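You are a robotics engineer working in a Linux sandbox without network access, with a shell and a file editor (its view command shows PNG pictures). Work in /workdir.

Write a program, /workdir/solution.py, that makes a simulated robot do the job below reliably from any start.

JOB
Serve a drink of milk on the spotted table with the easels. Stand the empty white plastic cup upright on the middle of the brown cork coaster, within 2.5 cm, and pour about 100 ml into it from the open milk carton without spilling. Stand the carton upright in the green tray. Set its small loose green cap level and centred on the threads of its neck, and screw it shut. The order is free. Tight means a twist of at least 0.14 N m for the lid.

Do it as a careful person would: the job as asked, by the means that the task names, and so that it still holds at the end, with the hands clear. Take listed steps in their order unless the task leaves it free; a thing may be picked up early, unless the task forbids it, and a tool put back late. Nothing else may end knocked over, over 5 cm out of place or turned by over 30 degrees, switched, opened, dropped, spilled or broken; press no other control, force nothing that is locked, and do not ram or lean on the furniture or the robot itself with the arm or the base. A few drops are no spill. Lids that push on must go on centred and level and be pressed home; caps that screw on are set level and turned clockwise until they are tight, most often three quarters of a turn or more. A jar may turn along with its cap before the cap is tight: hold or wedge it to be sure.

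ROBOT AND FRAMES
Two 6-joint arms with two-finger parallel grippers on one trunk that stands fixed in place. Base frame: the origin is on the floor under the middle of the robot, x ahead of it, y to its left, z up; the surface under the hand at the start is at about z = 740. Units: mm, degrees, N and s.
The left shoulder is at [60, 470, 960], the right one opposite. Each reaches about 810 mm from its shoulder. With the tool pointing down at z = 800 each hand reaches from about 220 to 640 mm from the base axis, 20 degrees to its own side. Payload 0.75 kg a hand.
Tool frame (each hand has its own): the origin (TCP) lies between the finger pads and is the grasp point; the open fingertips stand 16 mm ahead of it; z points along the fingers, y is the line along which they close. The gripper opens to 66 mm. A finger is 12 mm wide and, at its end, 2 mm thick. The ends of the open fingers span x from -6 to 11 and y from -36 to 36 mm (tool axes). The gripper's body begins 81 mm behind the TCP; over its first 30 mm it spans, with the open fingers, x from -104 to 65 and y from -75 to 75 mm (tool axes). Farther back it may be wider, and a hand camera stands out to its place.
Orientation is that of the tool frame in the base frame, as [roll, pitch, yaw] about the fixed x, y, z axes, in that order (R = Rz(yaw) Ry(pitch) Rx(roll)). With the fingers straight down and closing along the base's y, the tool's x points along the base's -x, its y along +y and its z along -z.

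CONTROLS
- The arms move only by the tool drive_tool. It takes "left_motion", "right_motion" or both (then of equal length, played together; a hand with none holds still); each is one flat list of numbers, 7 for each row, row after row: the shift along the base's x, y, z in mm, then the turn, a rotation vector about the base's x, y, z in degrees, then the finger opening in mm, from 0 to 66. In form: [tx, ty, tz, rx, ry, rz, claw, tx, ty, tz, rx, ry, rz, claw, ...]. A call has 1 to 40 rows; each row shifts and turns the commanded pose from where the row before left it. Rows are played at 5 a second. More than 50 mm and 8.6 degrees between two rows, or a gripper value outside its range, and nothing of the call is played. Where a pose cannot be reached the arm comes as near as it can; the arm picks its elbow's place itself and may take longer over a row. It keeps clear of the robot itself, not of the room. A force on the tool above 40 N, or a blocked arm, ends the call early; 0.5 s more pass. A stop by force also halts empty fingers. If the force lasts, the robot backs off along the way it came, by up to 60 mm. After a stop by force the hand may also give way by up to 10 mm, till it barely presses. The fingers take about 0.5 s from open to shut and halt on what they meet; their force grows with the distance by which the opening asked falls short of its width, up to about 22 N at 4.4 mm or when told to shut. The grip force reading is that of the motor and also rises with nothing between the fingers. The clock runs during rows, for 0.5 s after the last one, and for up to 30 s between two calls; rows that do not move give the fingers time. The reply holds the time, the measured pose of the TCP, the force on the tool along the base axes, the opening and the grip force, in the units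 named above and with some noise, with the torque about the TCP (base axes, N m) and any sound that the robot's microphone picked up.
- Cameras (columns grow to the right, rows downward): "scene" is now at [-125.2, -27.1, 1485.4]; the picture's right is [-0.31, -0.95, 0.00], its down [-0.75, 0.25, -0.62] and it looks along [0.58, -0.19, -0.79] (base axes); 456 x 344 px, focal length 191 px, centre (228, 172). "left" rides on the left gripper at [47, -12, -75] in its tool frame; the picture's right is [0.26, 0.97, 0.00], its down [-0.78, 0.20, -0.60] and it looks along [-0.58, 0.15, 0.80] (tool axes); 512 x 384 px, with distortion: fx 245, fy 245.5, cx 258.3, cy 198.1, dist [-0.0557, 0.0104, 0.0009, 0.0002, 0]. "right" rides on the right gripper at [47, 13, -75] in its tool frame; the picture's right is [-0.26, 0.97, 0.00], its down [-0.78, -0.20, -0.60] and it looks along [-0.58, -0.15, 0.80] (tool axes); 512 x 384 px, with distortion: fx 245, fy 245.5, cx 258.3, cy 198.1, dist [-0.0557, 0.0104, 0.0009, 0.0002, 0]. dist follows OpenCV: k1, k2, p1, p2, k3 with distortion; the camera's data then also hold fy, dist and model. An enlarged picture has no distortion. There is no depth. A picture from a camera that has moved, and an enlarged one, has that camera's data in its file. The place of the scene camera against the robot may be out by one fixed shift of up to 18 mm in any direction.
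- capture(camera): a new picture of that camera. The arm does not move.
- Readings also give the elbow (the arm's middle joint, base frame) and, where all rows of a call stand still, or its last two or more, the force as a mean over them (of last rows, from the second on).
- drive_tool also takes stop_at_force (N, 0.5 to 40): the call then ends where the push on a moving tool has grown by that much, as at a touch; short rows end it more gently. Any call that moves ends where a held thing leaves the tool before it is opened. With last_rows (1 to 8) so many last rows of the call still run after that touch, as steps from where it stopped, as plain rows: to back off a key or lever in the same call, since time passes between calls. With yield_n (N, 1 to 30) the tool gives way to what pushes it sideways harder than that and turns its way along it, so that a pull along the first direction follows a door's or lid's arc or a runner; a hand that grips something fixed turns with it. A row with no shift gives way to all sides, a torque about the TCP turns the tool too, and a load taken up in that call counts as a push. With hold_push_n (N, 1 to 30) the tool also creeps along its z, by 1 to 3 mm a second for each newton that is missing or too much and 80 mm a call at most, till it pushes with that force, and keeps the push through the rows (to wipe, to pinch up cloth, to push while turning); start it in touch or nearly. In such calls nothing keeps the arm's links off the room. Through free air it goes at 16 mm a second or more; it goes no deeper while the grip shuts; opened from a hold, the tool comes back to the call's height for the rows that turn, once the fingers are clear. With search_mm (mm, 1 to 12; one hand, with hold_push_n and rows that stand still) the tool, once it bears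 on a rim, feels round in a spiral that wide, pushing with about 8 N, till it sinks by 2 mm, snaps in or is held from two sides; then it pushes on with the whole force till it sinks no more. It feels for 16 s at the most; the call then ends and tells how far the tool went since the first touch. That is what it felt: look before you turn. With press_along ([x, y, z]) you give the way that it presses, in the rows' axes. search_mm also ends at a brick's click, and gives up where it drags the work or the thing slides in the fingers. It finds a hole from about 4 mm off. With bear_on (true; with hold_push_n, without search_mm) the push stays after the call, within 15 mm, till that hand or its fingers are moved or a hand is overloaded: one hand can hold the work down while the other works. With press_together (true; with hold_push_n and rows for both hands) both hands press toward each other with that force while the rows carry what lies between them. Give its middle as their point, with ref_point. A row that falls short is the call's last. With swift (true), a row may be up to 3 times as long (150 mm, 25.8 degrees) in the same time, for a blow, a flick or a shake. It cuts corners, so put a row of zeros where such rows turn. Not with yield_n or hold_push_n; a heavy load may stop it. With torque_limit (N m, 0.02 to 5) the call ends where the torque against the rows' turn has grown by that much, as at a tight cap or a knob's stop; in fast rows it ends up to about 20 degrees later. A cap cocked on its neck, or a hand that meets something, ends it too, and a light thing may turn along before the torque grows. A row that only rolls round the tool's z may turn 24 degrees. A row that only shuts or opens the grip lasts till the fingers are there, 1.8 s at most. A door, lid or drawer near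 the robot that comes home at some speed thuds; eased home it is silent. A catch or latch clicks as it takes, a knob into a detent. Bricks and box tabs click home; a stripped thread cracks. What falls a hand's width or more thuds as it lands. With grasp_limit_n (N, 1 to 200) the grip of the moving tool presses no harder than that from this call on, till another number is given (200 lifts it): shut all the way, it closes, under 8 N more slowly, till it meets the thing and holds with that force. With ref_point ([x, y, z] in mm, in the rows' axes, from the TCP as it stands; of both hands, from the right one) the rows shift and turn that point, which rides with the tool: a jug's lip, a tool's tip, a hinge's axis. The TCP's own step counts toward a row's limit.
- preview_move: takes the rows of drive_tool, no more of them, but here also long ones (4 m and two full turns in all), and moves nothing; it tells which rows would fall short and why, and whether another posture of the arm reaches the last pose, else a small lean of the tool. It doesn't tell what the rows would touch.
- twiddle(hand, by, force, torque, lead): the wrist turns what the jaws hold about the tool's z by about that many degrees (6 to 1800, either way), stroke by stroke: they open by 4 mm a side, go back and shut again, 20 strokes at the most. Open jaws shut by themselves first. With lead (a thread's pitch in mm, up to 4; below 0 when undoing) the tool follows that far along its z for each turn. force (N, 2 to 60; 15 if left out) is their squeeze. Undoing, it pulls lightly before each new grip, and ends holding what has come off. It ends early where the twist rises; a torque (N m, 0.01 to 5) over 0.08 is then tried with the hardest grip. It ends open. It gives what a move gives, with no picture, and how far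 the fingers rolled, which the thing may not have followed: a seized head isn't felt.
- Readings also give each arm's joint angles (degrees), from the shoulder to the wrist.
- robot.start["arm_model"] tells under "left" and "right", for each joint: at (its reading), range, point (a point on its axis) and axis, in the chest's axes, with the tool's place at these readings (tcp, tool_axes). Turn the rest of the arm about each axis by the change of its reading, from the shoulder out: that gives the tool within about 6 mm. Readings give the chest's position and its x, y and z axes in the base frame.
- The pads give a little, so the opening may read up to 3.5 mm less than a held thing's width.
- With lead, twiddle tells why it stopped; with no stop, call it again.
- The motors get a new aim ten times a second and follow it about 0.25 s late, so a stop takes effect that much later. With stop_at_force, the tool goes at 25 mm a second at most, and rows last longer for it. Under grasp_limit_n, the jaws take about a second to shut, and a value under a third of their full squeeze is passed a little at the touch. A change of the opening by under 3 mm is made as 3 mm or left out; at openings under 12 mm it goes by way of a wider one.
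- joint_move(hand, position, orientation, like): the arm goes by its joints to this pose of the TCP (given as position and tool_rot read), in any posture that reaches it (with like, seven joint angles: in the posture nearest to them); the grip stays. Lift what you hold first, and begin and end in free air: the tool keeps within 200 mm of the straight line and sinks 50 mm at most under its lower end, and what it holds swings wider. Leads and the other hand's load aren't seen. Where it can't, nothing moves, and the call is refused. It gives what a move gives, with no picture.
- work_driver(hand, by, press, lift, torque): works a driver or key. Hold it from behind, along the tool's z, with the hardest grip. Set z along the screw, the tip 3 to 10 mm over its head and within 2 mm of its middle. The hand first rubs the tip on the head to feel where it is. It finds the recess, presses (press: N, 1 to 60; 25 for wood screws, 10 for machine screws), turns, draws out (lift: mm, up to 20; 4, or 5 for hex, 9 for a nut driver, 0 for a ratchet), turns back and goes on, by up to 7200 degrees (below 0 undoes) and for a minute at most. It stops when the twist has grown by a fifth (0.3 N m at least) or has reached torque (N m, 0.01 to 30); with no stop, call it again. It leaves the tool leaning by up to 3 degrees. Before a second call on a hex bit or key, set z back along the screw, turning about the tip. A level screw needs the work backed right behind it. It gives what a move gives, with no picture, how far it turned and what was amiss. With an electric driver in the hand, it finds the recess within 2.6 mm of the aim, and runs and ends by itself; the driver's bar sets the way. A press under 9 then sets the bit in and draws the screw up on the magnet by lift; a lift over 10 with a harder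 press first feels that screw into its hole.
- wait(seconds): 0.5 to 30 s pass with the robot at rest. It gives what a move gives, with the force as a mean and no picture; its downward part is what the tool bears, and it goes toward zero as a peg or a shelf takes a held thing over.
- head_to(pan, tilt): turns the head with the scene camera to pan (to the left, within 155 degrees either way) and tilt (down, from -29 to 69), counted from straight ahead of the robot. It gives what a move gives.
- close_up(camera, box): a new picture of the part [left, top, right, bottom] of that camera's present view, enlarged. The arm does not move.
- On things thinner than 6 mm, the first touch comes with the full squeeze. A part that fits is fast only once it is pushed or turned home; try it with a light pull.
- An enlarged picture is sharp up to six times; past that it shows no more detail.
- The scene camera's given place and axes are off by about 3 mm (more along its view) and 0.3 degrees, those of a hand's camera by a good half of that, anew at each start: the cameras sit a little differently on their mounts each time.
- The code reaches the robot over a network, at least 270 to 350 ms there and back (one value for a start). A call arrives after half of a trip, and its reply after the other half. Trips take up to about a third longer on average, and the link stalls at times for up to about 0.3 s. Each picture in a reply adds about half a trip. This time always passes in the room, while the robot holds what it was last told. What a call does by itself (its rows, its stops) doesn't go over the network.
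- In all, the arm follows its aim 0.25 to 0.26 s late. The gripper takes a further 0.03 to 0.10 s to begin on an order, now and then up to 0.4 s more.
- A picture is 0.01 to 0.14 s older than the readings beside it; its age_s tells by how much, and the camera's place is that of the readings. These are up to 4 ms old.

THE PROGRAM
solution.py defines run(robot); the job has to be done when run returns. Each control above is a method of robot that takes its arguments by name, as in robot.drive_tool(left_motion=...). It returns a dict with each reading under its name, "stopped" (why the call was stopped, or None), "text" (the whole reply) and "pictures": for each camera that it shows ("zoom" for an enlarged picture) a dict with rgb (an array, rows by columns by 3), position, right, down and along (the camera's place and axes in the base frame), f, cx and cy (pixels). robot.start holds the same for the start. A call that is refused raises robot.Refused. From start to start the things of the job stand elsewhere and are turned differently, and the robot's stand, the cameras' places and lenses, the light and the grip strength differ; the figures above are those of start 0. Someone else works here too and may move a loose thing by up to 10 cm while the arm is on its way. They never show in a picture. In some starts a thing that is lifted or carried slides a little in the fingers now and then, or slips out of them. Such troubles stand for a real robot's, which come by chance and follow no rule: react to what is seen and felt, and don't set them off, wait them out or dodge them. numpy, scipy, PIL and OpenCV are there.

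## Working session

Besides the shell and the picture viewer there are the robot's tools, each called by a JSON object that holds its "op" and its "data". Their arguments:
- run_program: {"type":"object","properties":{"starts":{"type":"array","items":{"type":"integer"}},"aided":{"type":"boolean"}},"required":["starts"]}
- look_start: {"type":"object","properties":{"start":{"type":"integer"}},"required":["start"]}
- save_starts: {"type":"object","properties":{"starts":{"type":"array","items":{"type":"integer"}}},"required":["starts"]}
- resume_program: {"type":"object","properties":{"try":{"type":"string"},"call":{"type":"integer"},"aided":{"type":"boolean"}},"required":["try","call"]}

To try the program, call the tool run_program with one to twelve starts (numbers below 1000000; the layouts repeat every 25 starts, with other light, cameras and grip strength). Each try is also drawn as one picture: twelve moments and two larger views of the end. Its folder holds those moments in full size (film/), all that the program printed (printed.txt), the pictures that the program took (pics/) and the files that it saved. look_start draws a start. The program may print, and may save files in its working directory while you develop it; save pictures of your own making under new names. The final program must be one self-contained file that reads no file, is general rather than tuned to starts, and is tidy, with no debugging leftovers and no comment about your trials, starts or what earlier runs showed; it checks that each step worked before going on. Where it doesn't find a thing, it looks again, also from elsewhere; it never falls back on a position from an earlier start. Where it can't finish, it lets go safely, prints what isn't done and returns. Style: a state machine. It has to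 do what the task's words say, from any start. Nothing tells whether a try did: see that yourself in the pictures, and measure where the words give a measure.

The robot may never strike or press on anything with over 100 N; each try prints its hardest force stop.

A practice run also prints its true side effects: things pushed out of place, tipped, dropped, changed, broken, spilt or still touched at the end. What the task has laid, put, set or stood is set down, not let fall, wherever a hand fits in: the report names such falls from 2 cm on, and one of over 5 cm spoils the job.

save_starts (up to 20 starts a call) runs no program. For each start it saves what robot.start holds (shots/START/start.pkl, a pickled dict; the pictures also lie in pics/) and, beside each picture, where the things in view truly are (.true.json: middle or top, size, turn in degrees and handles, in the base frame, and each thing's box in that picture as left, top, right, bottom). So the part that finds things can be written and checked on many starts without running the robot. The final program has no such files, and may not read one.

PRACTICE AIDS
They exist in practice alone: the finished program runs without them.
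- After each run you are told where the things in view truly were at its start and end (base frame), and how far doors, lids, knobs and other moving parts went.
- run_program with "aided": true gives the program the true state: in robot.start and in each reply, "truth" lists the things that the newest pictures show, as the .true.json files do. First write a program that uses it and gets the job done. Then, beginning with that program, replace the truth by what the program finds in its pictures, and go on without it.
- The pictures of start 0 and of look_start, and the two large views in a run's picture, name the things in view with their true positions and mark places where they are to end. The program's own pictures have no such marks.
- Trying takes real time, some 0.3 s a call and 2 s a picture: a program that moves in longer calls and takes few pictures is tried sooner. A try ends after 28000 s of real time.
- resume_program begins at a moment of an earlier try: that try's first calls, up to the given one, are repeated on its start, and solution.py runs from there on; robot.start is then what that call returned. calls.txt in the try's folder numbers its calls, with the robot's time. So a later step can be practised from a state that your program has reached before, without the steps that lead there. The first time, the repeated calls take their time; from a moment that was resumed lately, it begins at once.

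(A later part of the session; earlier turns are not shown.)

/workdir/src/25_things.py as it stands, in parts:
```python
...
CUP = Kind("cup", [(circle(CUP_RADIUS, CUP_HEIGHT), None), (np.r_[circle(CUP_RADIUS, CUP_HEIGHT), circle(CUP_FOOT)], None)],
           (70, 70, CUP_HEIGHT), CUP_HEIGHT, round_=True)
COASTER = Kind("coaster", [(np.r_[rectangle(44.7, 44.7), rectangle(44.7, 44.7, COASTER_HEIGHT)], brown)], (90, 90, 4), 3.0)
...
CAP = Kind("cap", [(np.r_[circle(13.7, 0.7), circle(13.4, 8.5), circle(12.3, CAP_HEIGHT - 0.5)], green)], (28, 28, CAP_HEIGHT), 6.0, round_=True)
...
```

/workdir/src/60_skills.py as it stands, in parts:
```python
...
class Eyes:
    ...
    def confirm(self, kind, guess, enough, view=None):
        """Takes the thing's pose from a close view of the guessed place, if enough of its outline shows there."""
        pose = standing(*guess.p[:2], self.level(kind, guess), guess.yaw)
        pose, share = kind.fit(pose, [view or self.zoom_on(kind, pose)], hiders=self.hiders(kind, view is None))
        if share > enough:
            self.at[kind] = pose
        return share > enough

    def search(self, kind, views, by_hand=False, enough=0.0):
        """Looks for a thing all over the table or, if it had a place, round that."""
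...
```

View /workdir/view/a.png

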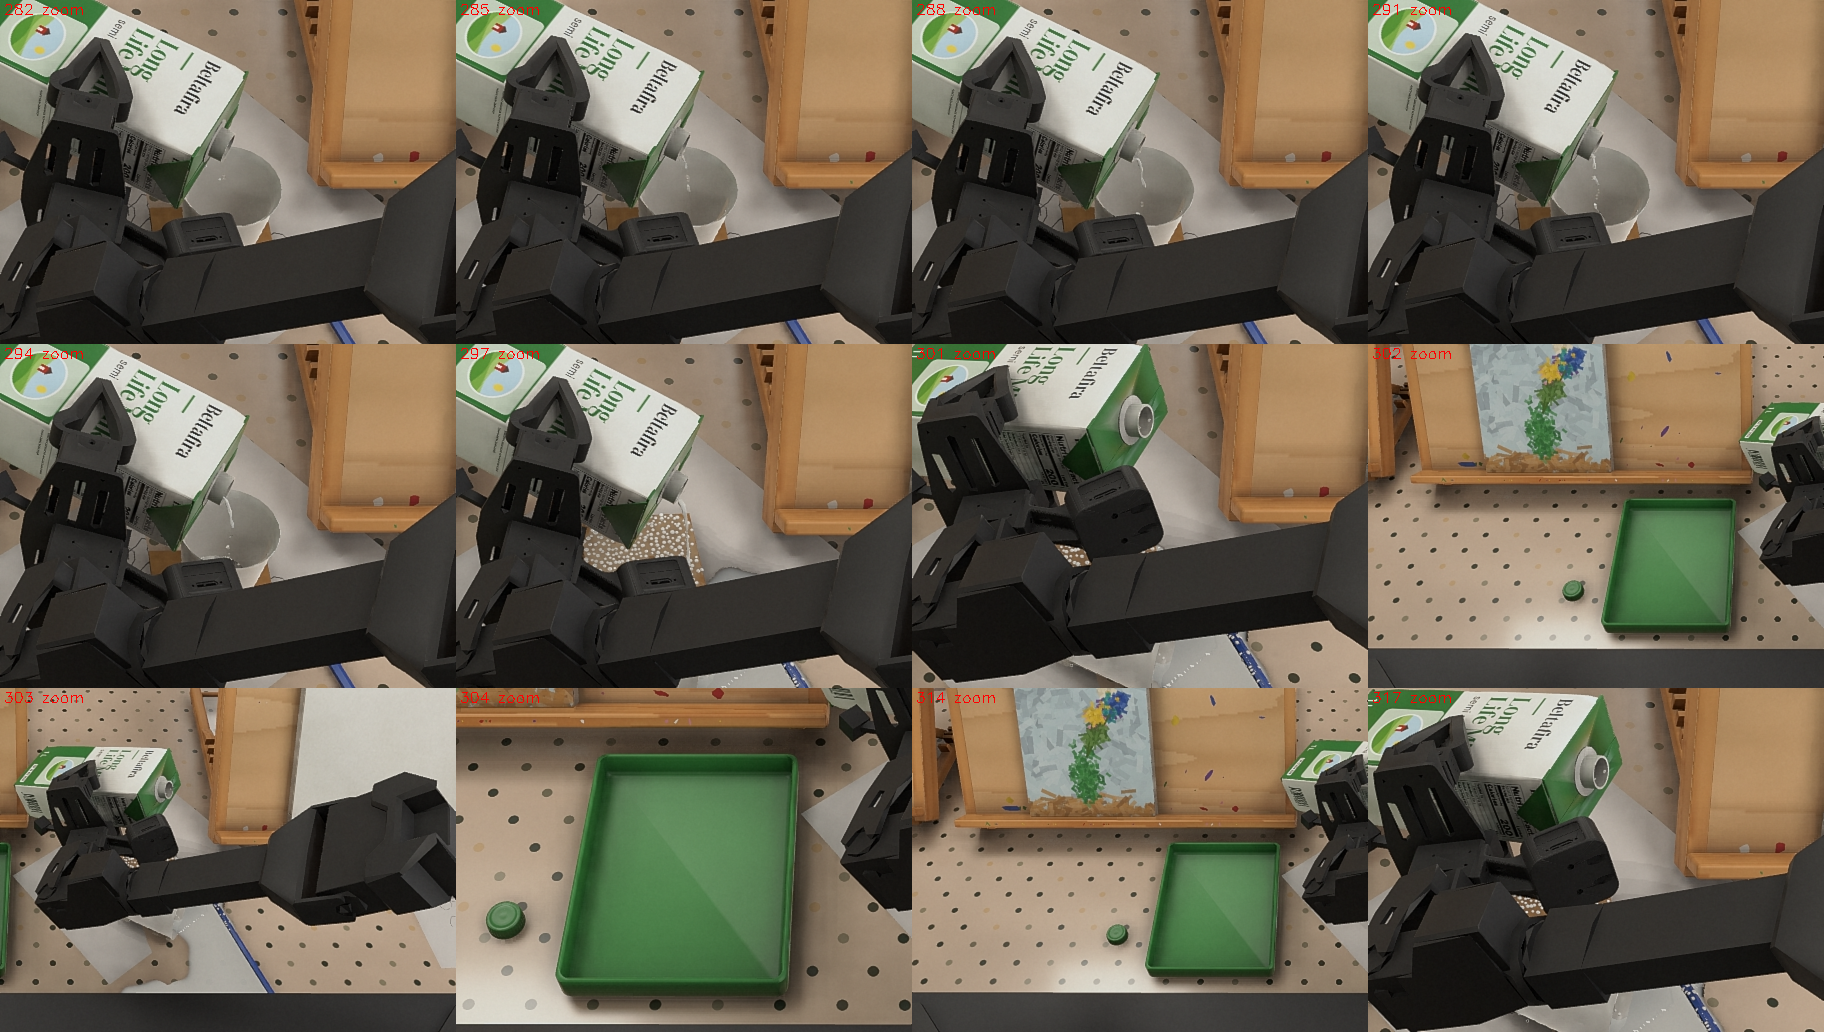

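```bash
cd /workdir && cat tools/jit.py; cat > tools/hop.py <<'EOF'
import re,glob,sys,numpy as np
for f in sorted(glob.glob('/workdir/runs/0[45]*_start*/debug.txt')):
    name=f.split('/')[3]
    if int(name[:3])<47: continue
    rows=[];d=None;last=None;after=None;pour='';coaster=None;cup0=None
    for l in open(f):
        m=re.search(r'cup sh ([\d.]+) d \[(.*?)\]',l)
        if m: d=np.hypot(*map(float,m.group(2).split()))
        m=re.search(r'TILT (\S+) (\S+) ml (\S+)',l)
        if m: rows.append((float(m.group(1)),float(m.group(3)),d))
        m=re.search(r'heading=(\d+), side=(-?\d+)',l)
        if m: pour=m.group(1)+'/'+m.group(2)
        m=re.search(r'fit COASTER confirm.*mid \[(.*?)\] (-?\d+)',l)
        if m and coaster is None: coaster=np.array(m.group(1).split(),float)[:2]
        m=re.search(r'fit CAP confirm.*mid \[(.*?)\]',l)
        if m and cup0 is None: cup0=np.array(m.group(1).split(),float)[:2]
        m=re.search(r'fit CUP confirm sh (\S+) d \[(.*?)\].*mid \[(.*?)\]',l)
        if m and rows: after=np.hypot(*list(map(float,m.group(2).split()))[:2])
        if m and not rows: c=np.array(m.group(3).split(),float)[:2]
    if not rows: continue
    i=next((k for k,r in enumerate(rows) if r[1]>0),len(rows))
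    print(name[4:],pour,'coaster',(coaster-cup0+[300,170]).round(),'off',(c-coaster).round(),'|',' '.join(f'{r[2]:.1f}' for r in rows[max(i-5,0):i]),'|',' '.join(f'{r[1]:.0f}:{r[2]:.1f}' if r[2]>0.45 else '.' for r in rows[i:i+16]),'| after',after and round(after,1))
EOF
python3 tools/hop.py
```

```text
exec(open('/workdir/tools/lib.py').read())
for d in sorted(sum((glob.glob(f'/workdir/runs/{a}*') for a in sys.argv[1:]),[])):
    try: L=pickle.load(open(d+'/log.pkl','rb'))
    except Exception: continue
    sp=None;T={};rows=[];cup=None
    for e in L:
        if e[0]=='cmd' and e[1]=='scene': sp=Pose(*e[3])
        if e[0]=='close_up': last=e[3]['pictures']['zoom']
        if e[0]=='cmd' and e[1]=='pour':
            v=View(last); v=v.placed(sp) if sp else v
            cup=cup or standing(*e[3][2])
            cup,sh=CUP.fit(cup,[v],(5,5,0,0,0,0),(4,2.5,1.5,1.5),hiders=[CARTON.corners(Pose(e[3][0],e[3][1]),3)])
            rows.append((cup.p[:2],e[3][3],sh))
    if not rows: continue
    k=next((i for i,r in enumerate(rows) if r[1]>0),len(rows)); mv=[length(b[0]-a[0]) for a,b in zip(rows,rows[1:])]
    print(d.split('/')[-1][:13].ljust(13),'sh %.2f'%min(r[2] for r in rows),'dry max %.1f'%max(mv[1:max(k-4,2)]),'|',' '.join(f'{rows[i+1][1]:.0f}:'+(f'{mv[i]:.1f}' if mv[i]>0.35 else '-') for i in range(max(k-4,0),min(len(mv),k+11))))
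start126 250/-90 coaster [ 349. -241.] off [  75. -106.] | 0.0 0.1 0.1 0.0 0.6 | 25:1.9 . . . . . . . . . | after 0.2
start135 180/60 coaster [ 388. -251.] off [-8.  5.] | 0.0 0.1 0.1 0.2 0.1 | 20:2.0 27:0.7 . 43:1.3 . . . . . . . . . . | after 0.1
start136 90/75 coaster [ 360. -271.] off [-2. -1.] | 0.0 0.1 0.1 0.7 0.2 | . 48:0.7 . . . . . . . | after 0.3
start137 100/90 coaster [ 328. -238.] off [ 3. -1.] | 0.0 0.2 0.3 0.9 2.3 | . . 47:0.5 . . . . . . . . | after 0.2
start140 90/90 coaster [ 365. -249.] off [ 4. -1.] | 0.0 0.0 0.1 0.2 1.8 | . . 53:0.5 . . . . . . . | after 0.3
start145 70/90 coaster [ 444. -270.] off [-2. -1.] | 0.1 0.1 2.8 0.1 0.7 | . 55:1.1 . . . . . . | after 0.4
start148 110/75 coaster [ 304. -243.] off [-2. -4.] | 0.0 0.1 0.1 0.1 0.1 | 20:1.0 . 37:0.5 53:0.5 . . . . . . . . | after 0.1
start154 100/75 coaster [ 365. -258.] off [-3.  2.] | 0.0 0.1 0.0 0.0 0.1 | 23:1.0 0:1.3 . . 44:0.5 . . . . . . | after 0.0
start159 90/90 coaster [ 346. -259.] off [ 3. -1.] | 0.0 0.1 0.2 0.1 0.3 | 34:0.7 . . 53:6.5 . . . . . . . | after 0.3
start160 90/75 coaster [ 388. -251.] off [3. 2.] | 0.0 0.0 0.1 0.0 0.3 | 19:0.8 . . . . . . . . . . . | after 0.1
start161 90/75 coaster [ 360. -271.] off [-3. -1.] | 0.0 0.1 0.1 2.0 0.8 | 51:0.6 56:0.6 . . . . . . . | after 0.2
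start163 190/90 coaster [ 316. -197.] off [2. 1.] | 0.0 0.1 0.0 0.0 0.2 | . . . 42:1.0 . . . . . . . . . . . . | after 0.1
start200 180/90 coaster [ 247. -226.] off [ 6. -3.] | 0.1 0.0 0.0 0.1 0.0 | . . 26:3.1 . . . . . . . . . . . . | after 0.0
start203 90/75 coaster [ 354. -237.] off [-2.  1.] | 0.0 0.2 0.0 1.0 0.4 | . 50:1.2 . . . . . . . . . . | after 0.1
start205 180/75 coaster [ 303. -240.] off [ 4. -1.] | 0.1 0.0 0.0 0.1 0.1 | . 8:1.1 22:0.9 . . . 56:0.7 . . . . . . . . . | after 0.2
start207 70/-60 coaster [ 316. -248.] off [ 3. -6.] | 0.1 0.0 0.0 0.0 0.0 | . 0:0.7 0:2.1 . 36:0.8 42:0.7 . . . . . . . . . . | after 0.1
start208 140/90 coaster [ 277. -250.] off [-3.  5.] | 0.0 0.0 0.1 0.0 0.0 | . . . . . . . . . . | after 0.1
start214 100/75 coaster [ 360. -271.] off [-6.  4.] | 0.0 0.0 0.0 0.0 0.0 | . . . 11:1.1 27:0.8 . . . . . . . . . . . | after 0.1
start216 170/90 coaster [ 309. -222.] off [6. 2.] | 0.0 0.0 0.0 0.0 0.1 | 24:0.8 . . 51:0.5 . . . . . . . . | after 0.1
start218 110/75 coaster [ 297. -236.] off [ 6. -0.] | 0.0 0.1 0.1 0.2 0.2 | . 17:1.4 32:0.5 45:0.7 . . . . . . . . . . . . | after 0.4
start219 100/75 coaster [ 345. -260.] off [ 1. -3.] | 0.0 0.1 0.1 0.0 0.0 | . 23:0.6 . . . . . . . . . . . . | after 0.2
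start221 200/75 coaster [ 299. -259.] off [ 5. -2.] | 0.1 0.0 0.1 0.0 0.0 | . . . . . . . . . . . . . . | after 0.1
start224 90/75 coaster [ 370. -251.] off [-0.  5.] | 0.1 0.0 0.1 0.1 0.0 | . . . . . . . . . . . . . | after 0.6
start202 190/90 coaster [ 262. -232.] off [-4. -9.] | 0.0 0.0 0.1 0.0 0.0 | . . . . . . . . . . . . . . . . | after 0.1
start1001 180/60 coaster [ 349. -241.] off [6. 3.] | 0.0 0.0 0.0 0.3 0.2 | 32:1.0 . . . . . . . . . . . | after 0.0
start1004 100/75 coaster [ 365. -258.] off [ 0. -3.] | 0.0 0.0 0.0 0.0 0.3 | 23:0.8 0:1.4 . . . . . . . . . . . | after 0.1
start1006 80/75 coaster [ 360. -271.] off [-2.  0.] | 0.1 0.1 0.1 0.2 1.9 | . . . . . . . . . . . . | after 0.2
start1009 90/90 coaster [ 346. -259.] off [2. 2.] | 0.1 0.6 1.4 0.1 0.0 | . . . . . . . . . . . | after 0.1
start1010 240/-90 coaster [ 388. -251.] off [2. 0.] | 0.0 0.0 0.3 0.2 0.1 | 27:1.4 0:4.1 0:4.9 0:3.4 0:6.1 51:4.9 51:7.2 51:6.0 51:1.8 52:2.3 52:5.6 0:6.9 52:3.2 0:5.0 52:4.3 52:3.0 | after 3.1
start1011 90/75 coaster [ 360. -271.] off [-3.  8.] | 0.0 0.1 0.1 0.3 0.6 | . 40:1.1 . . 58:0.5 . . . . . . . | after 0.2
start1012 100/90 coaster [ 328. -239.] off [ 1. -2.] | 0.0 0.0 0.1 0.0 0.1 | . . . . . . . . . . . . . | after 0.1
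start1013 190/90 coaster [ 316. -196.] off [-2. -2.] | 0.0 0.0 0.1 0.1 0.0 | . . 25:0.6 32:0.9 . 53:1.8 . . . . . . . . | after 0.1
start1017 100/75 coaster [ 352. -236.] off [4. 0.] | 0.1 0.0 0.1 0.1 0.3 | 26:0.5 18:0.9 . . . . . . . . . . | after 0.2
start1020 70/90 coaster [ 444. -271.] off [3. 1.] | 0.1 0.2 0.2 0.3 0.1 | . . . . . . . . . . | after 0.3
start1022 80/75 coaster [ 420. -217.] off [3. 2.] | 0.0 0.0 0.0 0.0 0.1 | . . . . . . . . . . . . . . . . | after 0.1
```

```bash
cd /workdir; wc -l src/*.py; cat src/10_geometry.py src/20_cameras.py src/25_things.py
```

```text
   125 src/10_geometry.py
   189 src/20_cameras.py
   242 src/25_things.py
   339 src/30_arm.py
   146 src/40_room.py
    49 src/45_milk.py
   306 src/50_plan.py
   297 src/60_skills.py
   409 src/70_job.py
  2102 total
"""Serves a drink of milk: cup onto the coaster, 100 ml poured, carton into the tray, cap screwed on.

Units are mm, degrees and s. All places are kept in one table frame, which is tied to the
spots of the tablecloth: every picture that shows spots gives its camera's true pose, and
so corrects the arms' readings.
"""
import copy
from collections import Counter, namedtuple
from contextlib import suppress
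from itertools import islice, product

import cv2
import numpy as np
from scipy import ndimage
from scipy.optimize import least_squares
from scipy.spatial.transform import Rotation

TABLE, PLATFORM = 740.0, 833.0
UP = np.array([0.0, 0.0, 1.0])


class Trouble(Exception):
    """A step did not work; it may be tried again."""


class Stopped(Trouble):
    """The robot ended a move early."""


# ---------------------------------------------------------------- geometry

def turn(vector):
    return Rotation.from_rotvec(np.radians(vector)).as_matrix()


def turn_of(matrix):
    return np.degrees(Rotation.from_matrix(matrix).as_rotvec())


def about_z(angle):
    c, s = np.cos(np.radians(angle)), np.sin(np.radians(angle))
    return np.array([[c, -s, 0.0], [s, c, 0.0], [0.0, 0.0, 1.0]])


def about_y(angle):
    c, s = np.cos(np.radians(angle)), np.sin(np.radians(angle))
    return np.array([[c, 0.0, s], [0.0, 1.0, 0.0], [-s, 0.0, c]])


def wrap(angle):
    return (angle + 180) % 360 - 180


def length(vector):
    return np.linalg.norm(vector, axis=-1)


def unit(vector):
    return vector / length(vector)[..., None]


def heading_of(vector):
    return np.degrees(np.arctan2(vector[1], vector[0]))


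def circle(radius, z=0.0, count=48):
    angles = np.arange(count) * 2 * np.pi / count
    return np.c_[radius * np.cos(angles), radius * np.sin(angles), np.full(count, z)]


def rectangle(half_x, half_y, z=0.0):
    return np.array([[half_x, half_y, z], [-half_x, half_y, z], [-half_x, -half_y, z], [half_x, -half_y, z]])


class Pose:
    """A place and an orientation; `a @ b` chains poses, `a.apply(x)` maps points."""

    def __init__(self, p=(0.0, 0.0, 0.0), R=np.eye(3)):
        self.p, self.R = np.array(p, float), np.array(R, float)

    def __matmul__(self, other):
        return Pose(self.apply(other.p), self.R @ other.R)

    def apply(self, points):
        return np.asarray(points, float) @ self.R.T + self.p

    def local(self, points):
        return (np.asarray(points, float) - self.p) @ self.R

    def inverse(self):
        return Pose(-self.p @ self.R, self.R.T)

    def shifted(self, shift):
        return Pose(self.p + shift, self.R)

    def turned(self, vector):
        return Pose(self.p, turn(vector) @ self.R)

    def towards(self, other, part):
        return Pose(self.p + part * (other.p - self.p), turn(part * turn_of(other.R @ self.R.T)) @ self.R)

    def gap(self, other):
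        """Shift and turn that lead to the other pose."""
        return np.r_[other.p - self.p, turn_of(other.R @ self.R.T)]

    def at_height(self, z):
        return Pose((*self.p[:2], z), self.R)

    @property
    def yaw(self):
        return heading_of(self.R[:, 0])

    @property
    def tilt(self):
        return np.degrees(np.arccos(np.clip(self.R[2, 2], -1, 1)))


def standing(x, y, z, yaw=0.0):
    return Pose((x, y, z), about_z(yaw))


def aimed(point, heading, pitch, flipped=False):
    """Tool pose pointing along `heading`, `pitch` below the level; flipped has the camera on top."""
    return Pose(point, about_z(heading) @ about_y(90 + pitch) @ about_z(180 * flipped))


# ---------------------------------------------------------------- cameras and the cloth

class View:
    """A picture with its camera model."""

    def __init__(self, picture):
        self.rgb = np.ascontiguousarray(picture["rgb"], np.uint8)
        u, _, v = np.linalg.svd(np.array([picture["right"], picture["down"], picture["along"]], float).T)
        self.pose = Pose(picture["position"], u @ v)
        self.focal = np.array([picture["f"], picture.get("fy", picture["f"])], float)
        self.centre = np.array([picture["cx"], picture["cy"]], float) - 0.5
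        self.dist = np.array(picture["dist"], float) if "dist" in picture else None
        self.size = np.array(self.rgb.shape[1::-1])

    def placed(self, pose):
        view = copy.copy(self)
        view.pose = pose
        return view

    def project(self, points):
        d = self.pose.local(points)
        depth = np.maximum(d[..., 2], 1e-3)
        x, y = d[..., 0] / depth, d[..., 1] / depth
        if self.dist is not None:
            k1, k2, p1, p2, k3 = self.dist
            r2 = np.minimum(x * x + y * y, 3.0)
            gain = 1 + r2 * (k1 + r2 * (k2 + r2 * k3))
            skew_x, skew_y = np.clip(x, -2, 2), np.clip(y, -2, 2)
            x, y = (x * gain + 2 * p1 * skew_x * skew_y + p2 * (r2 + 2 * skew_x ** 2),
                    y * gain + 2 * p2 * skew_x * skew_y + p1 * (r2 + 2 * skew_y ** 2))
        return np.clip(np.stack([x, y], -1) * self.focal + self.centre, -2e4, 2e4)

    def rays(self, pixels):
        flat = (np.asarray(pixels, float) - self.centre) / self.focal
        if self.dist is not None:
            flat = cv2.undistortPoints(flat.reshape(-1, 1, 2), np.eye(3), self.dist).reshape(flat.shape)
        return unit(np.concatenate([flat, np.ones(flat.shape[:-1] + (1,))], -1) @ self.pose.R.T)

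    def on_level(self, pixels, z):
        rays = self.rays(pixels)
        return self.pose.p + rays * ((z - self.pose.p[2]) / rays[..., 2])[..., None]

    def shows(self, pixels, margin=1):
        return np.all((pixels >= margin) & (pixels <= self.size - 1 - margin), -1)

    def box(self, point, radius):
        """The part of the picture, in its own shape, that holds a ball round the point."""
        depth = max(self.pose.local(point)[2], radius)
        half = self.size / 2 * np.clip(2 * radius * self.focal[0] / depth / self.size[1], 1 / 6, 1)
        middle = np.clip(self.project(point), half, self.size - half)
        return [int(round(x)) for x in (*(middle - half), *(middle + half))]

    def sample(self, pixels):
        grid = np.asarray(pixels, np.float32)
        return cv2.remap(self.rgb.astype(np.float32), grid[..., 0], grid[..., 1], cv2.INTER_LINEAR,
                         borderMode=cv2.BORDER_REPLICATE)

    def from_above(self, low, high, z, step):
        """The level z as a map: colours, the points they belong to, and where the picture covers it."""
        x, y = np.meshgrid(np.arange(low[0], high[0], step), np.arange(low[1], high[1], step), indexing="ij")
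        points = np.stack([x, y, np.full(x.shape, float(z))], -1)
        pixels = self.project(points)
        return self.sample(pixels), points, self.shows(pixels)


def disc(radius):
    return cv2.getStructuringElement(cv2.MORPH_ELLIPSE, (2 * radius + 1, 2 * radius + 1))


class Cloth:
    """The tablecloth's lattice of spots. The spots' differing shades tell one from the other."""

    CELL = 43.7 * np.array([[0.0, 1.0], [0.6, 0.5]])
    INDEX = np.linalg.inv(CELL)

    def __init__(self):
        self.origin = None
        self.known = []

    @staticmethod
    def spots(view):
        """Rays to the spots in a picture."""
        step = 1.25
        colour, points, covered = view.from_above((100, -800), (900, 800), TABLE, step)
        colour = cv2.GaussianBlur(colour, (0, 0), 0.8)
        red = colour[..., 0]
        dark = 1 - red / np.maximum(cv2.morphologyEx(red, cv2.MORPH_CLOSE, disc(7)), 1)
        _, _, stats, centres = cv2.connectedComponentsWithStats(((dark > 0.15) & covered).astype(np.uint8))
        rows, cols = np.mgrid[-9:10, -9:10]
        radius = np.hypot(rows, cols)
        ring, core = (radius > 6.5) & (radius < 9), radius < 6.5
        found = []
        for stat, centre in zip(stats[1:], centres[1:]):
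            col, row = np.round(centre).astype(int)
            patch = np.s_[row - 9:row + 10, col - 9:col + 10]
            if not 12 < stat[4] < 130 or max(stat[2:4]) > 17 or min(row, col) < 9:
                continue
            if covered[patch].shape != ring.shape or not covered[patch][ring].all():
                continue
            around = colour[patch][ring]
            r, g, b = around.mean(0)
            if around[:, 0].min() < 0.72 * r or r < 55 or b < 0.6 * r or g > 1.1 * r:
                continue
            depth = dark[patch] * core
            weight = np.maximum(depth - 0.4 * depth.max(), 0)
            found.append(points[row, col] + step * np.array([(weight * rows).sum(), (weight * cols).sum(), 0]) / weight.sum())
        return unit(np.reshape(found, (-1, 3)) - view.pose.p)

    @classmethod
    def nearest(cls, points):
        """Indices of the lattice nodes nearest to points."""
        corners = np.floor(points @ cls.INDEX)[:, None] + np.array([[0, 0], [0, 1], [1, 0], [1, 1]])
        best = np.argmin(length(corners @ cls.CELL - points[:, None]), 1)
        return corners[np.arange(len(points)), best]

    @classmethod
    def fit(cls, rays, height, doubt):
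        """Turn, place (up to a lattice step) and height of a camera, and how well they are known."""
        def ground(x):
            d = rays @ turn(x[3:]).T
            return x[:2] - d[:, :2] / d[:, 2:] * x[2]

        angles = np.linspace(-doubt, doubt, 2 * int(max(doubt, 2.5) + 0.5) + 1)
        turns = np.stack(np.meshgrid(angles, angles, angles), -1).reshape(-1, 3)
        d = np.einsum("nij,kj->nki", turn(turns), rays)
        phase = -d[..., :2] / d[..., 2:] @ (2 * np.pi * np.c_[cls.INDEX, cls.INDEX.sum(1)])
        guesses = []
        for h in height + height * np.linspace(-0.036, 0.036, 7):
            waves = np.exp(1j * (phase * h).astype(np.float32)).sum(1)
            strength = np.abs(waves).sum(1)
            for i in np.argsort(-strength)[:2]:
                guesses.append((strength[i], np.r_[-np.angle(waves[i, :2]) / (2 * np.pi) @ cls.CELL, h, turns[i]]))
        best = None
        for _, x in sorted(guesses, key=lambda guess: -guess[0])[:4]:
            for scale in (3.0, 1.5, 0.7, 0.4):
                nodes = cls.nearest(ground(x))
                result = least_squares(lambda x: (ground(x) - nodes @ cls.CELL).ravel(), x,
                                       loss="cauchy", f_scale=scale, max_nfev=15)
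                x = result.x
            miss = length(result.fun.reshape(-1, 2))
            score = np.exp(-miss ** 2 / 2).sum()
            if best is None or score > best[0]:
                spread = 0.2 * np.linalg.inv(result.jac.T @ result.jac + 1e-6 * np.eye(6))
                best = score, x, spread, np.sum(miss < 1.2)
        return best[1:]

    def shades(self, view):
        """Brightness of each spot against the cloth round it; nan where it is hidden."""
        nodes = self.origin + np.mgrid[-35:20, 0:36].reshape(2, -1).T @ self.CELL
        pixels = view.project(np.c_[nodes, np.full(len(nodes), TABLE)][:, None] + np.r_[[[0, 0, 0]], circle(10, 0, 8)])
        red = view.sample(pixels)[..., 0]
        around = red[:, 1:].mean(1)
        plain = view.shows(pixels).all(1) & (red[:, 1:].min(1) > 0.8 * around) & (around > 70)
        return np.where(plain, red[:, 0] / np.maximum(around, 1), np.nan)

    def likeness(self, views, camera):
        total = 0.0
        for seen in (self.shades(view.placed(camera)) for view in views):
            for known in self.known:
                both = np.isfinite(seen + known)
                if both.sum() > 10:
                    total += np.corrcoef(seen[both], known[both])[0, 1] * both.sum() / 10
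        return total

    def locate(self, views, doubt, reach):
        """True pose and covariance of the camera that took the views, or None if the spots don't tell.

        The views' own pose may be out by `doubt` degrees and by `reach` mm. The first camera fixes the frame.
        """
        guess = views[0].pose
        rays = np.concatenate([self.spots(view) for view in views])
        if len(rays) < 12:
            return None
        x, spread, agreeing = self.fit(rays, guess.p[2] - TABLE, doubt)
        if agreeing < max(12, 0.4 * len(rays)) or length(x[3:]) > 2 * doubt + 1:
            return None
        R = turn(x[3:]) @ guess.R
        if self.origin is None:
            self.origin = guess.p[:2] - x[:2]
            self.known = [self.shades(view.placed(Pose((*guess.p[:2], TABLE + x[2]), R))) for view in views]
        steps = self.nearest((guess.p[:2] - self.origin - x[:2])[None]) + np.mgrid[-2:3, -2:3].reshape(2, -1).T
        cameras = [Pose((*place, TABLE + x[2]), R) for place in self.origin + x[:2] + steps @ self.CELL
                   if length(place - guess.p[:2]) < reach]
        if len(cameras) > 1:
            scores = [self.likeness(views, camera) - (2 * length((camera.p - guess.p)[:2]) / reach) ** 2 / 2 for camera in cameras]
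            second, best = np.argsort(scores)[-2:]
            cameras = [cameras[best]] if scores[best] - scores[second] > 1.5 else []
        return (cameras[0], spread) if cameras else None


# ---------------------------------------------------------------- finding things

def logs(rgb):
    return np.log(rgb + 8.0)


def green(rgb):
    light = logs(rgb)
    return np.clip((light[..., 1] - np.maximum(light[..., 0], light[..., 2])) / 0.3, 0, 1)


def pale(rgb):
    return 1 - green(rgb)


def brown(rgb):
    light = logs(rgb)
    return np.clip((light[..., 0] - light[..., 2] - 0.38) / 0.3, 0, 1) * (rgb[..., 0] > rgb[..., 1])


def black(rgb):
    return -rgb.max(-1) / 150


def silhouette(corners, view, pose):
    """Points along the outline of a convex body, in its own frame, and the outward normals across the sight lines."""
    hull = cv2.convexHull(view.project(pose.apply(corners)).astype(np.float32), returnPoints=False)[:, 0]
    points, tangents = [], []
    for start, end in zip(corners[hull], corners[np.roll(hull, -1)]):
        count = int(length(end - start) / 2.5) + 1
        points.append(start + (np.arange(count) + 0.5)[:, None] / count * (end - start))
        tangents.append(np.tile(end - start, (count, 1)))
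    points = np.concatenate(points)
    return points, unit(np.cross(np.concatenate(tangents) @ pose.R.T, pose.apply(points) - view.pose.p))


def trace(view, points, normals, shade, reach):
    """How far out the edge lies across each outline point, how strong it is, and whether that place is in view.

    The edge is the steepest change of colour near to where `shade` falls; with no shade, anywhere.
    """
    pixel = np.mean(length(points - view.pose.p)) / view.focal[0]
    reach = max(reach, 1.5 * pixel)
    step = max(pixel / 2, reach / 20)
    offsets = step * np.arange(-int(reach / step) - 4, int(reach / step) + 5)
    pixels = view.project(points[:, None] + offsets[:, None] * normals[:, None])
    colour = cv2.GaussianBlur(view.sample(pixels), (5, 3), 1.0, sigmaY=0.7)
    steep = strength = length(colour[:, :-4] - colour[:, 4:]) / 45
    if shade is not None:
        strength = ndimage.maximum_filter1d(shade(colour[:, :-4]) - shade(colour[:, 4:]), 7, axis=1)
        steep = steep * np.maximum(strength, 0)
    offsets, rows = offsets[2:-2], np.arange(len(points))
    peak = 1 + np.argmax((steep * np.exp(-0.5 * (offsets / reach) ** 2))[:, 1:-1], 1)
    before, at, after = (steep[rows, peak + i] for i in (-1, 0, 1))
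    finer = np.clip(0.5 * (after - before) / np.maximum(2 * at - before - after, 1e-6), -1, 1)
    return offsets[peak] + step * finer, strength[rows, peak], view.shows(pixels).all(1) & ((colour.max(2).min(1) > 38) | (shade is black))


def hidden(view, points, hiders):
    """Which points lie behind any of the convex bodies that are given by their corners."""
    pixels = view.project(points)
    behind = np.zeros(pixels.shape[:-1], bool)
    for corners in hiders:
        hull = cv2.convexHull(view.project(corners).astype(np.float32))[:, 0]
        edges = np.roll(hull, -1, 0) - hull
        inward = np.c_[-edges[:, 1], edges[:, 0]]
        behind |= np.all(pixels @ inward.T > np.sum(hull * inward, 1), -1)
    return behind


def plan_view(views, z, hiders=(), step=2.0):
    """The work area at one level, seen from above: colours, their points, and where anything is known."""
    maps = [view.from_above((160, -520), (760, 520), z, step) for view in views]
    colour, points, known = np.zeros_like(maps[0][0]), maps[0][1], np.zeros_like(maps[0][2])
    for view, (part, _, covered) in zip(views, maps):
        covered = covered & ~hidden(view, points, hiders)
        colour[covered] = part[covered]
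        known |= covered
    return colour, points, known


class Shape:
    """A thing's convex parts, each with the shade that tells it from what lies round it."""

    def __init__(self, *parts):
        self.parts = parts

    def fit(self, pose, views, doubt=(5, 5, 0, 0, 0, 5), reaches=(6, 4, 2.5, 1.5, 1.5), hiders=()):
        """The pose at which the outlines lie on the pictures' edges, and the share of them that does.

        `doubt` tells how far the given pose may be out, along and about its own axes.
        """
        start, share = pose, 0.0
        axes = np.kron(np.eye(2), pose.R)
        stiffness = axes @ np.diag(1 / np.maximum(np.array(doubt, float), 1e-3) ** 2) @ axes.T
        for reach in reaches:
            rows, misses, grains, total, visible = [], [], [], 0, 0
            for view in views:
                for corners, shade in self.parts:
                    points, normals = silhouette(corners, view, pose)
                    points = pose.apply(points)
                    miss, strength, shown = trace(view, points, normals, shade, reach)
                    shown &= ~hidden(view, points, hiders)
                    good = shown & (strength > 0.15)
                    rows.append(np.c_[normals, np.radians(np.cross(points - pose.p, normals))][good])
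                    misses.append(miss[good])
                    grains.append(np.maximum(length(points[good] - view.pose.p) / view.focal[0], 1.0))
                    total, visible = total + len(points), visible + shown.sum()
            rows, misses, grains = map(np.concatenate, (rows, misses, grains))
            change = np.zeros(6)
            for _ in range(6):
                weights = 1 / (1 + ((misses - rows @ change) / (0.35 * reach * grains)) ** 2) ** 2
                change = np.linalg.solve(rows.T * weights @ rows + stiffness,
                                         rows.T * weights @ misses + stiffness @ pose.gap(start))
            pose = pose.shifted(change[:3]).turned(change[3:])
            share = np.sum(np.abs(misses - rows @ change) < 0.8 * grains) / max(visible, 0.7 * total)
        return pose, share

    def refit(self, pose, view, doubt, hiders=()):
        """Fits a held thing, which may have slid in the fingers: downward or, if it is tipped over, either way."""
        fits = []
        for slide in (0, 6, 13, 20, 29) if pose.tilt < 85 else (0, 6, -7, 13, -14, 20):
            fitted, share = self.fit(pose @ Pose(-slide * UP), [view], doubt, hiders=hiders)
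            fits.append((share - 0.1 * (slide != 0), fitted, share))
            if share > 0.6:
                break
        return max(fits, key=lambda fit: fit[0])[1:]


class Kind(Shape):
    """A thing that stands on the table: its outlines, its box, and its look from above at one level."""

    def __init__(self, name, parts, size, level, round_=False, hole=0.0):
        super().__init__(*parts)
        self.name, self.level, self.round, self.hole = name, level, round_, hole
        self.half = np.array(size, float) / 2

    def corners(self, pose, margin=0.0):
        half_x, half_y, half_z = self.half + margin
        if self.round:
            return pose.apply(np.r_[circle(half_x, 2 * half_z - margin, 16), circle(0.7 * half_x, 0, 16)])
        return pose.apply(np.r_[rectangle(half_x, half_y), rectangle(half_x, half_y, 2 * half_z - margin)])

    def scores(self, colour, known, yaw):
        """How well the plan view, at each place, has the thing's colour inside its outline and not outside."""
        reach = int(length(self.half[:2]) / 2) + 8
        x, y = np.moveaxis(2.0 * np.moveaxis(np.mgrid[-reach:reach + 1, -reach:reach + 1], 0, -1) @ about_z(yaw)[:2, :2], -1, 0)
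        radius = np.hypot(x, y)
        out = radius - self.half[0] if self.round else np.maximum(abs(x) - self.half[0], abs(y) - self.half[1])
        shade = self.parts[0][1]
        if shade is None:
            return rim_scores(colour, known, abs(out) < 1.5, np.arctan2(y, x))
        zones = [((out < -1) & (radius >= 1.4 * self.hole), 1.0), ((out > 3) & (out < 13), -1.0), (radius < self.hole, -0.6)]
        zones = [(zone, weight) for zone, weight in zones if zone.any()]
        kernel = sum(weight * zone / zone.sum() for zone, weight in zones) / sum(abs(weight) for _, weight in zones)
        return cv2.filter2D((2 * shade(colour) - 1) * known, -1, kernel, borderType=cv2.BORDER_CONSTANT)

    def search(self, views, hiders, possible):
        """The best fitting pose at the `possible` places in the views and the share of its outline that is seen, or None."""
        colour, points, known = plan_view(views, TABLE + self.level, hiders)
        yaws = [0] if self.round else np.arange(0, 180, 7.5)
        scores = np.array([self.scores(colour, known, yaw) for yaw in yaws])
        best, found = scores.max(0) * possible(points), []
        for _ in range(3):
            row, col = np.unravel_index(np.argmax(best), best.shape)
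            if best[row, col] < 0.3:
                break
            guess = standing(*points[row, col, :2], TABLE, yaws[np.argmax(scores[:, row, col])])
            showing = [view for view in views if view.shows(view.project(points[row, col]), -30)]
            pose, share = self.fit(guess, showing, hiders=hiders)
            found.append((best[row, col] + share, pose, share))
            best[max(row - 10, 0):row + 11, max(col - 10, 0):col + 11] = 0
        return max(found, key=lambda option: option[0])[1:] if found else None


def rim_scores(colour, known, ring, angles):
    """How well the plan view's edges, at each place, run along a ring."""
    light = cv2.GaussianBlur(logs(colour), (0, 0), 0.7)
    slope = cv2.Sobel(light, -1, 0, 1) + 1j * cv2.Sobel(light, -1, 1, 0)
    edge = (slope ** 2).sum(-1) / ((abs(slope) ** 2).sum(-1) + 0.02) * cv2.erode(known.astype(np.uint8), disc(2))
    return sum(cv2.filter2D(part, -1, ring * wave(2 * angles) / ring.sum(), borderType=cv2.BORDER_CONSTANT)
               for part, wave in ((edge.real.astype(np.float32), np.cos), (edge.imag.astype(np.float32), np.sin)))


FLAP_TIP, CARTON_TOP, NECK_TOP, NECK_RADIUS, LIP_RADIUS = 163.5, 192.0, 203.5, 10.7, 9.25
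CUP_HEIGHT, CUP_RADIUS, CUP_FOOT = 83.0, 35.0, 22.8
CAP_HEIGHT, TRAY_FLOOR, COASTER_HEIGHT = 11.0, 4.0, 4.0

NECK = np.r_[circle(16.2, CARTON_TOP + 0.8), circle(NECK_RADIUS, NECK_TOP)]
CARTON = Kind("carton", [(rectangle(44.7, 29.2, CARTON_TOP), green), (NECK, pale)], (90, 61, CARTON_TOP), CARTON_TOP, hole=13.0)
CUP = Kind("cup", [(circle(CUP_RADIUS, CUP_HEIGHT), None), (np.r_[circle(CUP_RADIUS, CUP_HEIGHT), circle(CUP_FOOT)], None)],
           (70, 70, CUP_HEIGHT), CUP_HEIGHT, round_=True)
COASTER = Kind("coaster", [(np.r_[rectangle(44.7, 44.7), rectangle(44.7, 44.7, COASTER_HEIGHT)], brown)], (90, 90, 4), 3.0)
TRAY = Kind("tray", [(np.r_[rectangle(100, 80), rectangle(100, 80, 25)], green)], (204, 160, 25), 13.0)
CAP = Kind("cap", [(np.r_[circle(13.7, 0.7), circle(13.4, 8.5), circle(12.3, CAP_HEIGHT - 0.5)], green)], (28, 28, CAP_HEIGHT), 6.0, round_=True)
KINDS = CARTON, CUP, TRAY, COASTER, CAP
CARTON_BODY = Shape((np.r_[rectangle(44.7, 29.5, 5), rectangle(44.7, 29.5, CARTON_TOP)], None))
FINGERS = Shape(*[(np.array([[-1.7, 33.1, 16], [8.7, 33.1, 16], [11.5, 46.5, -4], [-8.5, 34.9, -4]]) * (1, side, 1), black)
                  for side in (1, -1)])


def flap_shift(view, carton):
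    """How far below its place the tip of the green flap shows on the carton's near, narrow face, if that is plain."""
    heights = np.arange(65.0, CARTON_TOP)
    pixels = view.project(carton.apply([[(-45.5, y, z) for y in range(-5, 6)] for z in heights]))
    flap = ndimage.binary_opening(((green(view.sample(pixels)) > 0.5) & view.shows(pixels)).any(1), np.ones(4))
    shift = FLAP_TIP - heights[np.argmax(flap)]
    return shift if flap.any() and shift > 6 else 0.0


def shows_cap(view, carton):
    """Whether the green cap, not the white neck, tops the carton."""
    return green(view.sample(view.project(carton.apply([circle(radius, NECK_TOP + 1) for radius in (4, 8)])))).mean() > 0.35


def find_platform(view):
    """How far forward the robot's plain platform reaches."""
    colour, points, _ = view.from_above((148, 20), (205, 320), PLATFORM, 1.0)
    light = np.median(logs(colour), 1)
    changes = length(light[4:] - light[:-4]) > 0.1
    return points[np.argmax(changes) + 4, 0, 0] if changes.any() else points[-1, 0, 0]


def find_easels(views, hiders=()):
    """The front and the two ends of each easel's ledge, as (x, least y, most y)."""
    colour, points, known = plan_view(views, TABLE + 35, hiders)
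    known &= (colour.max(-1) > 75) | (green(colour) > 0.5)
    wood = ((brown(colour) > 0.4) & known).astype(np.uint8)
    wood = cv2.morphologyEx(wood, cv2.MORPH_CLOSE, np.ones((1, 5), np.uint8))
    bars = cv2.morphologyEx(wood, cv2.MORPH_OPEN, np.ones((3, 70), np.uint8))
    count, labels = cv2.connectedComponents(bars)
    ledges = []
    for label in range(1, count):
        front = np.argmax((labels == label).any(1))
        band = (labels[front:front + 12] == label).any(0)
        runs, _ = ndimage.label(band | ~known[front:front + 12].any(0))
        ends = points[front, np.isin(runs, runs[band]), 1][[0, -1]]
        ledges.append((points[front, 0, 0], *ends))
    return [(x, low, high) for x, low, high in ledges
            if not any(other[0] < x and other[1] < (low + high) / 2 < other[2] for other in ledges)]
```

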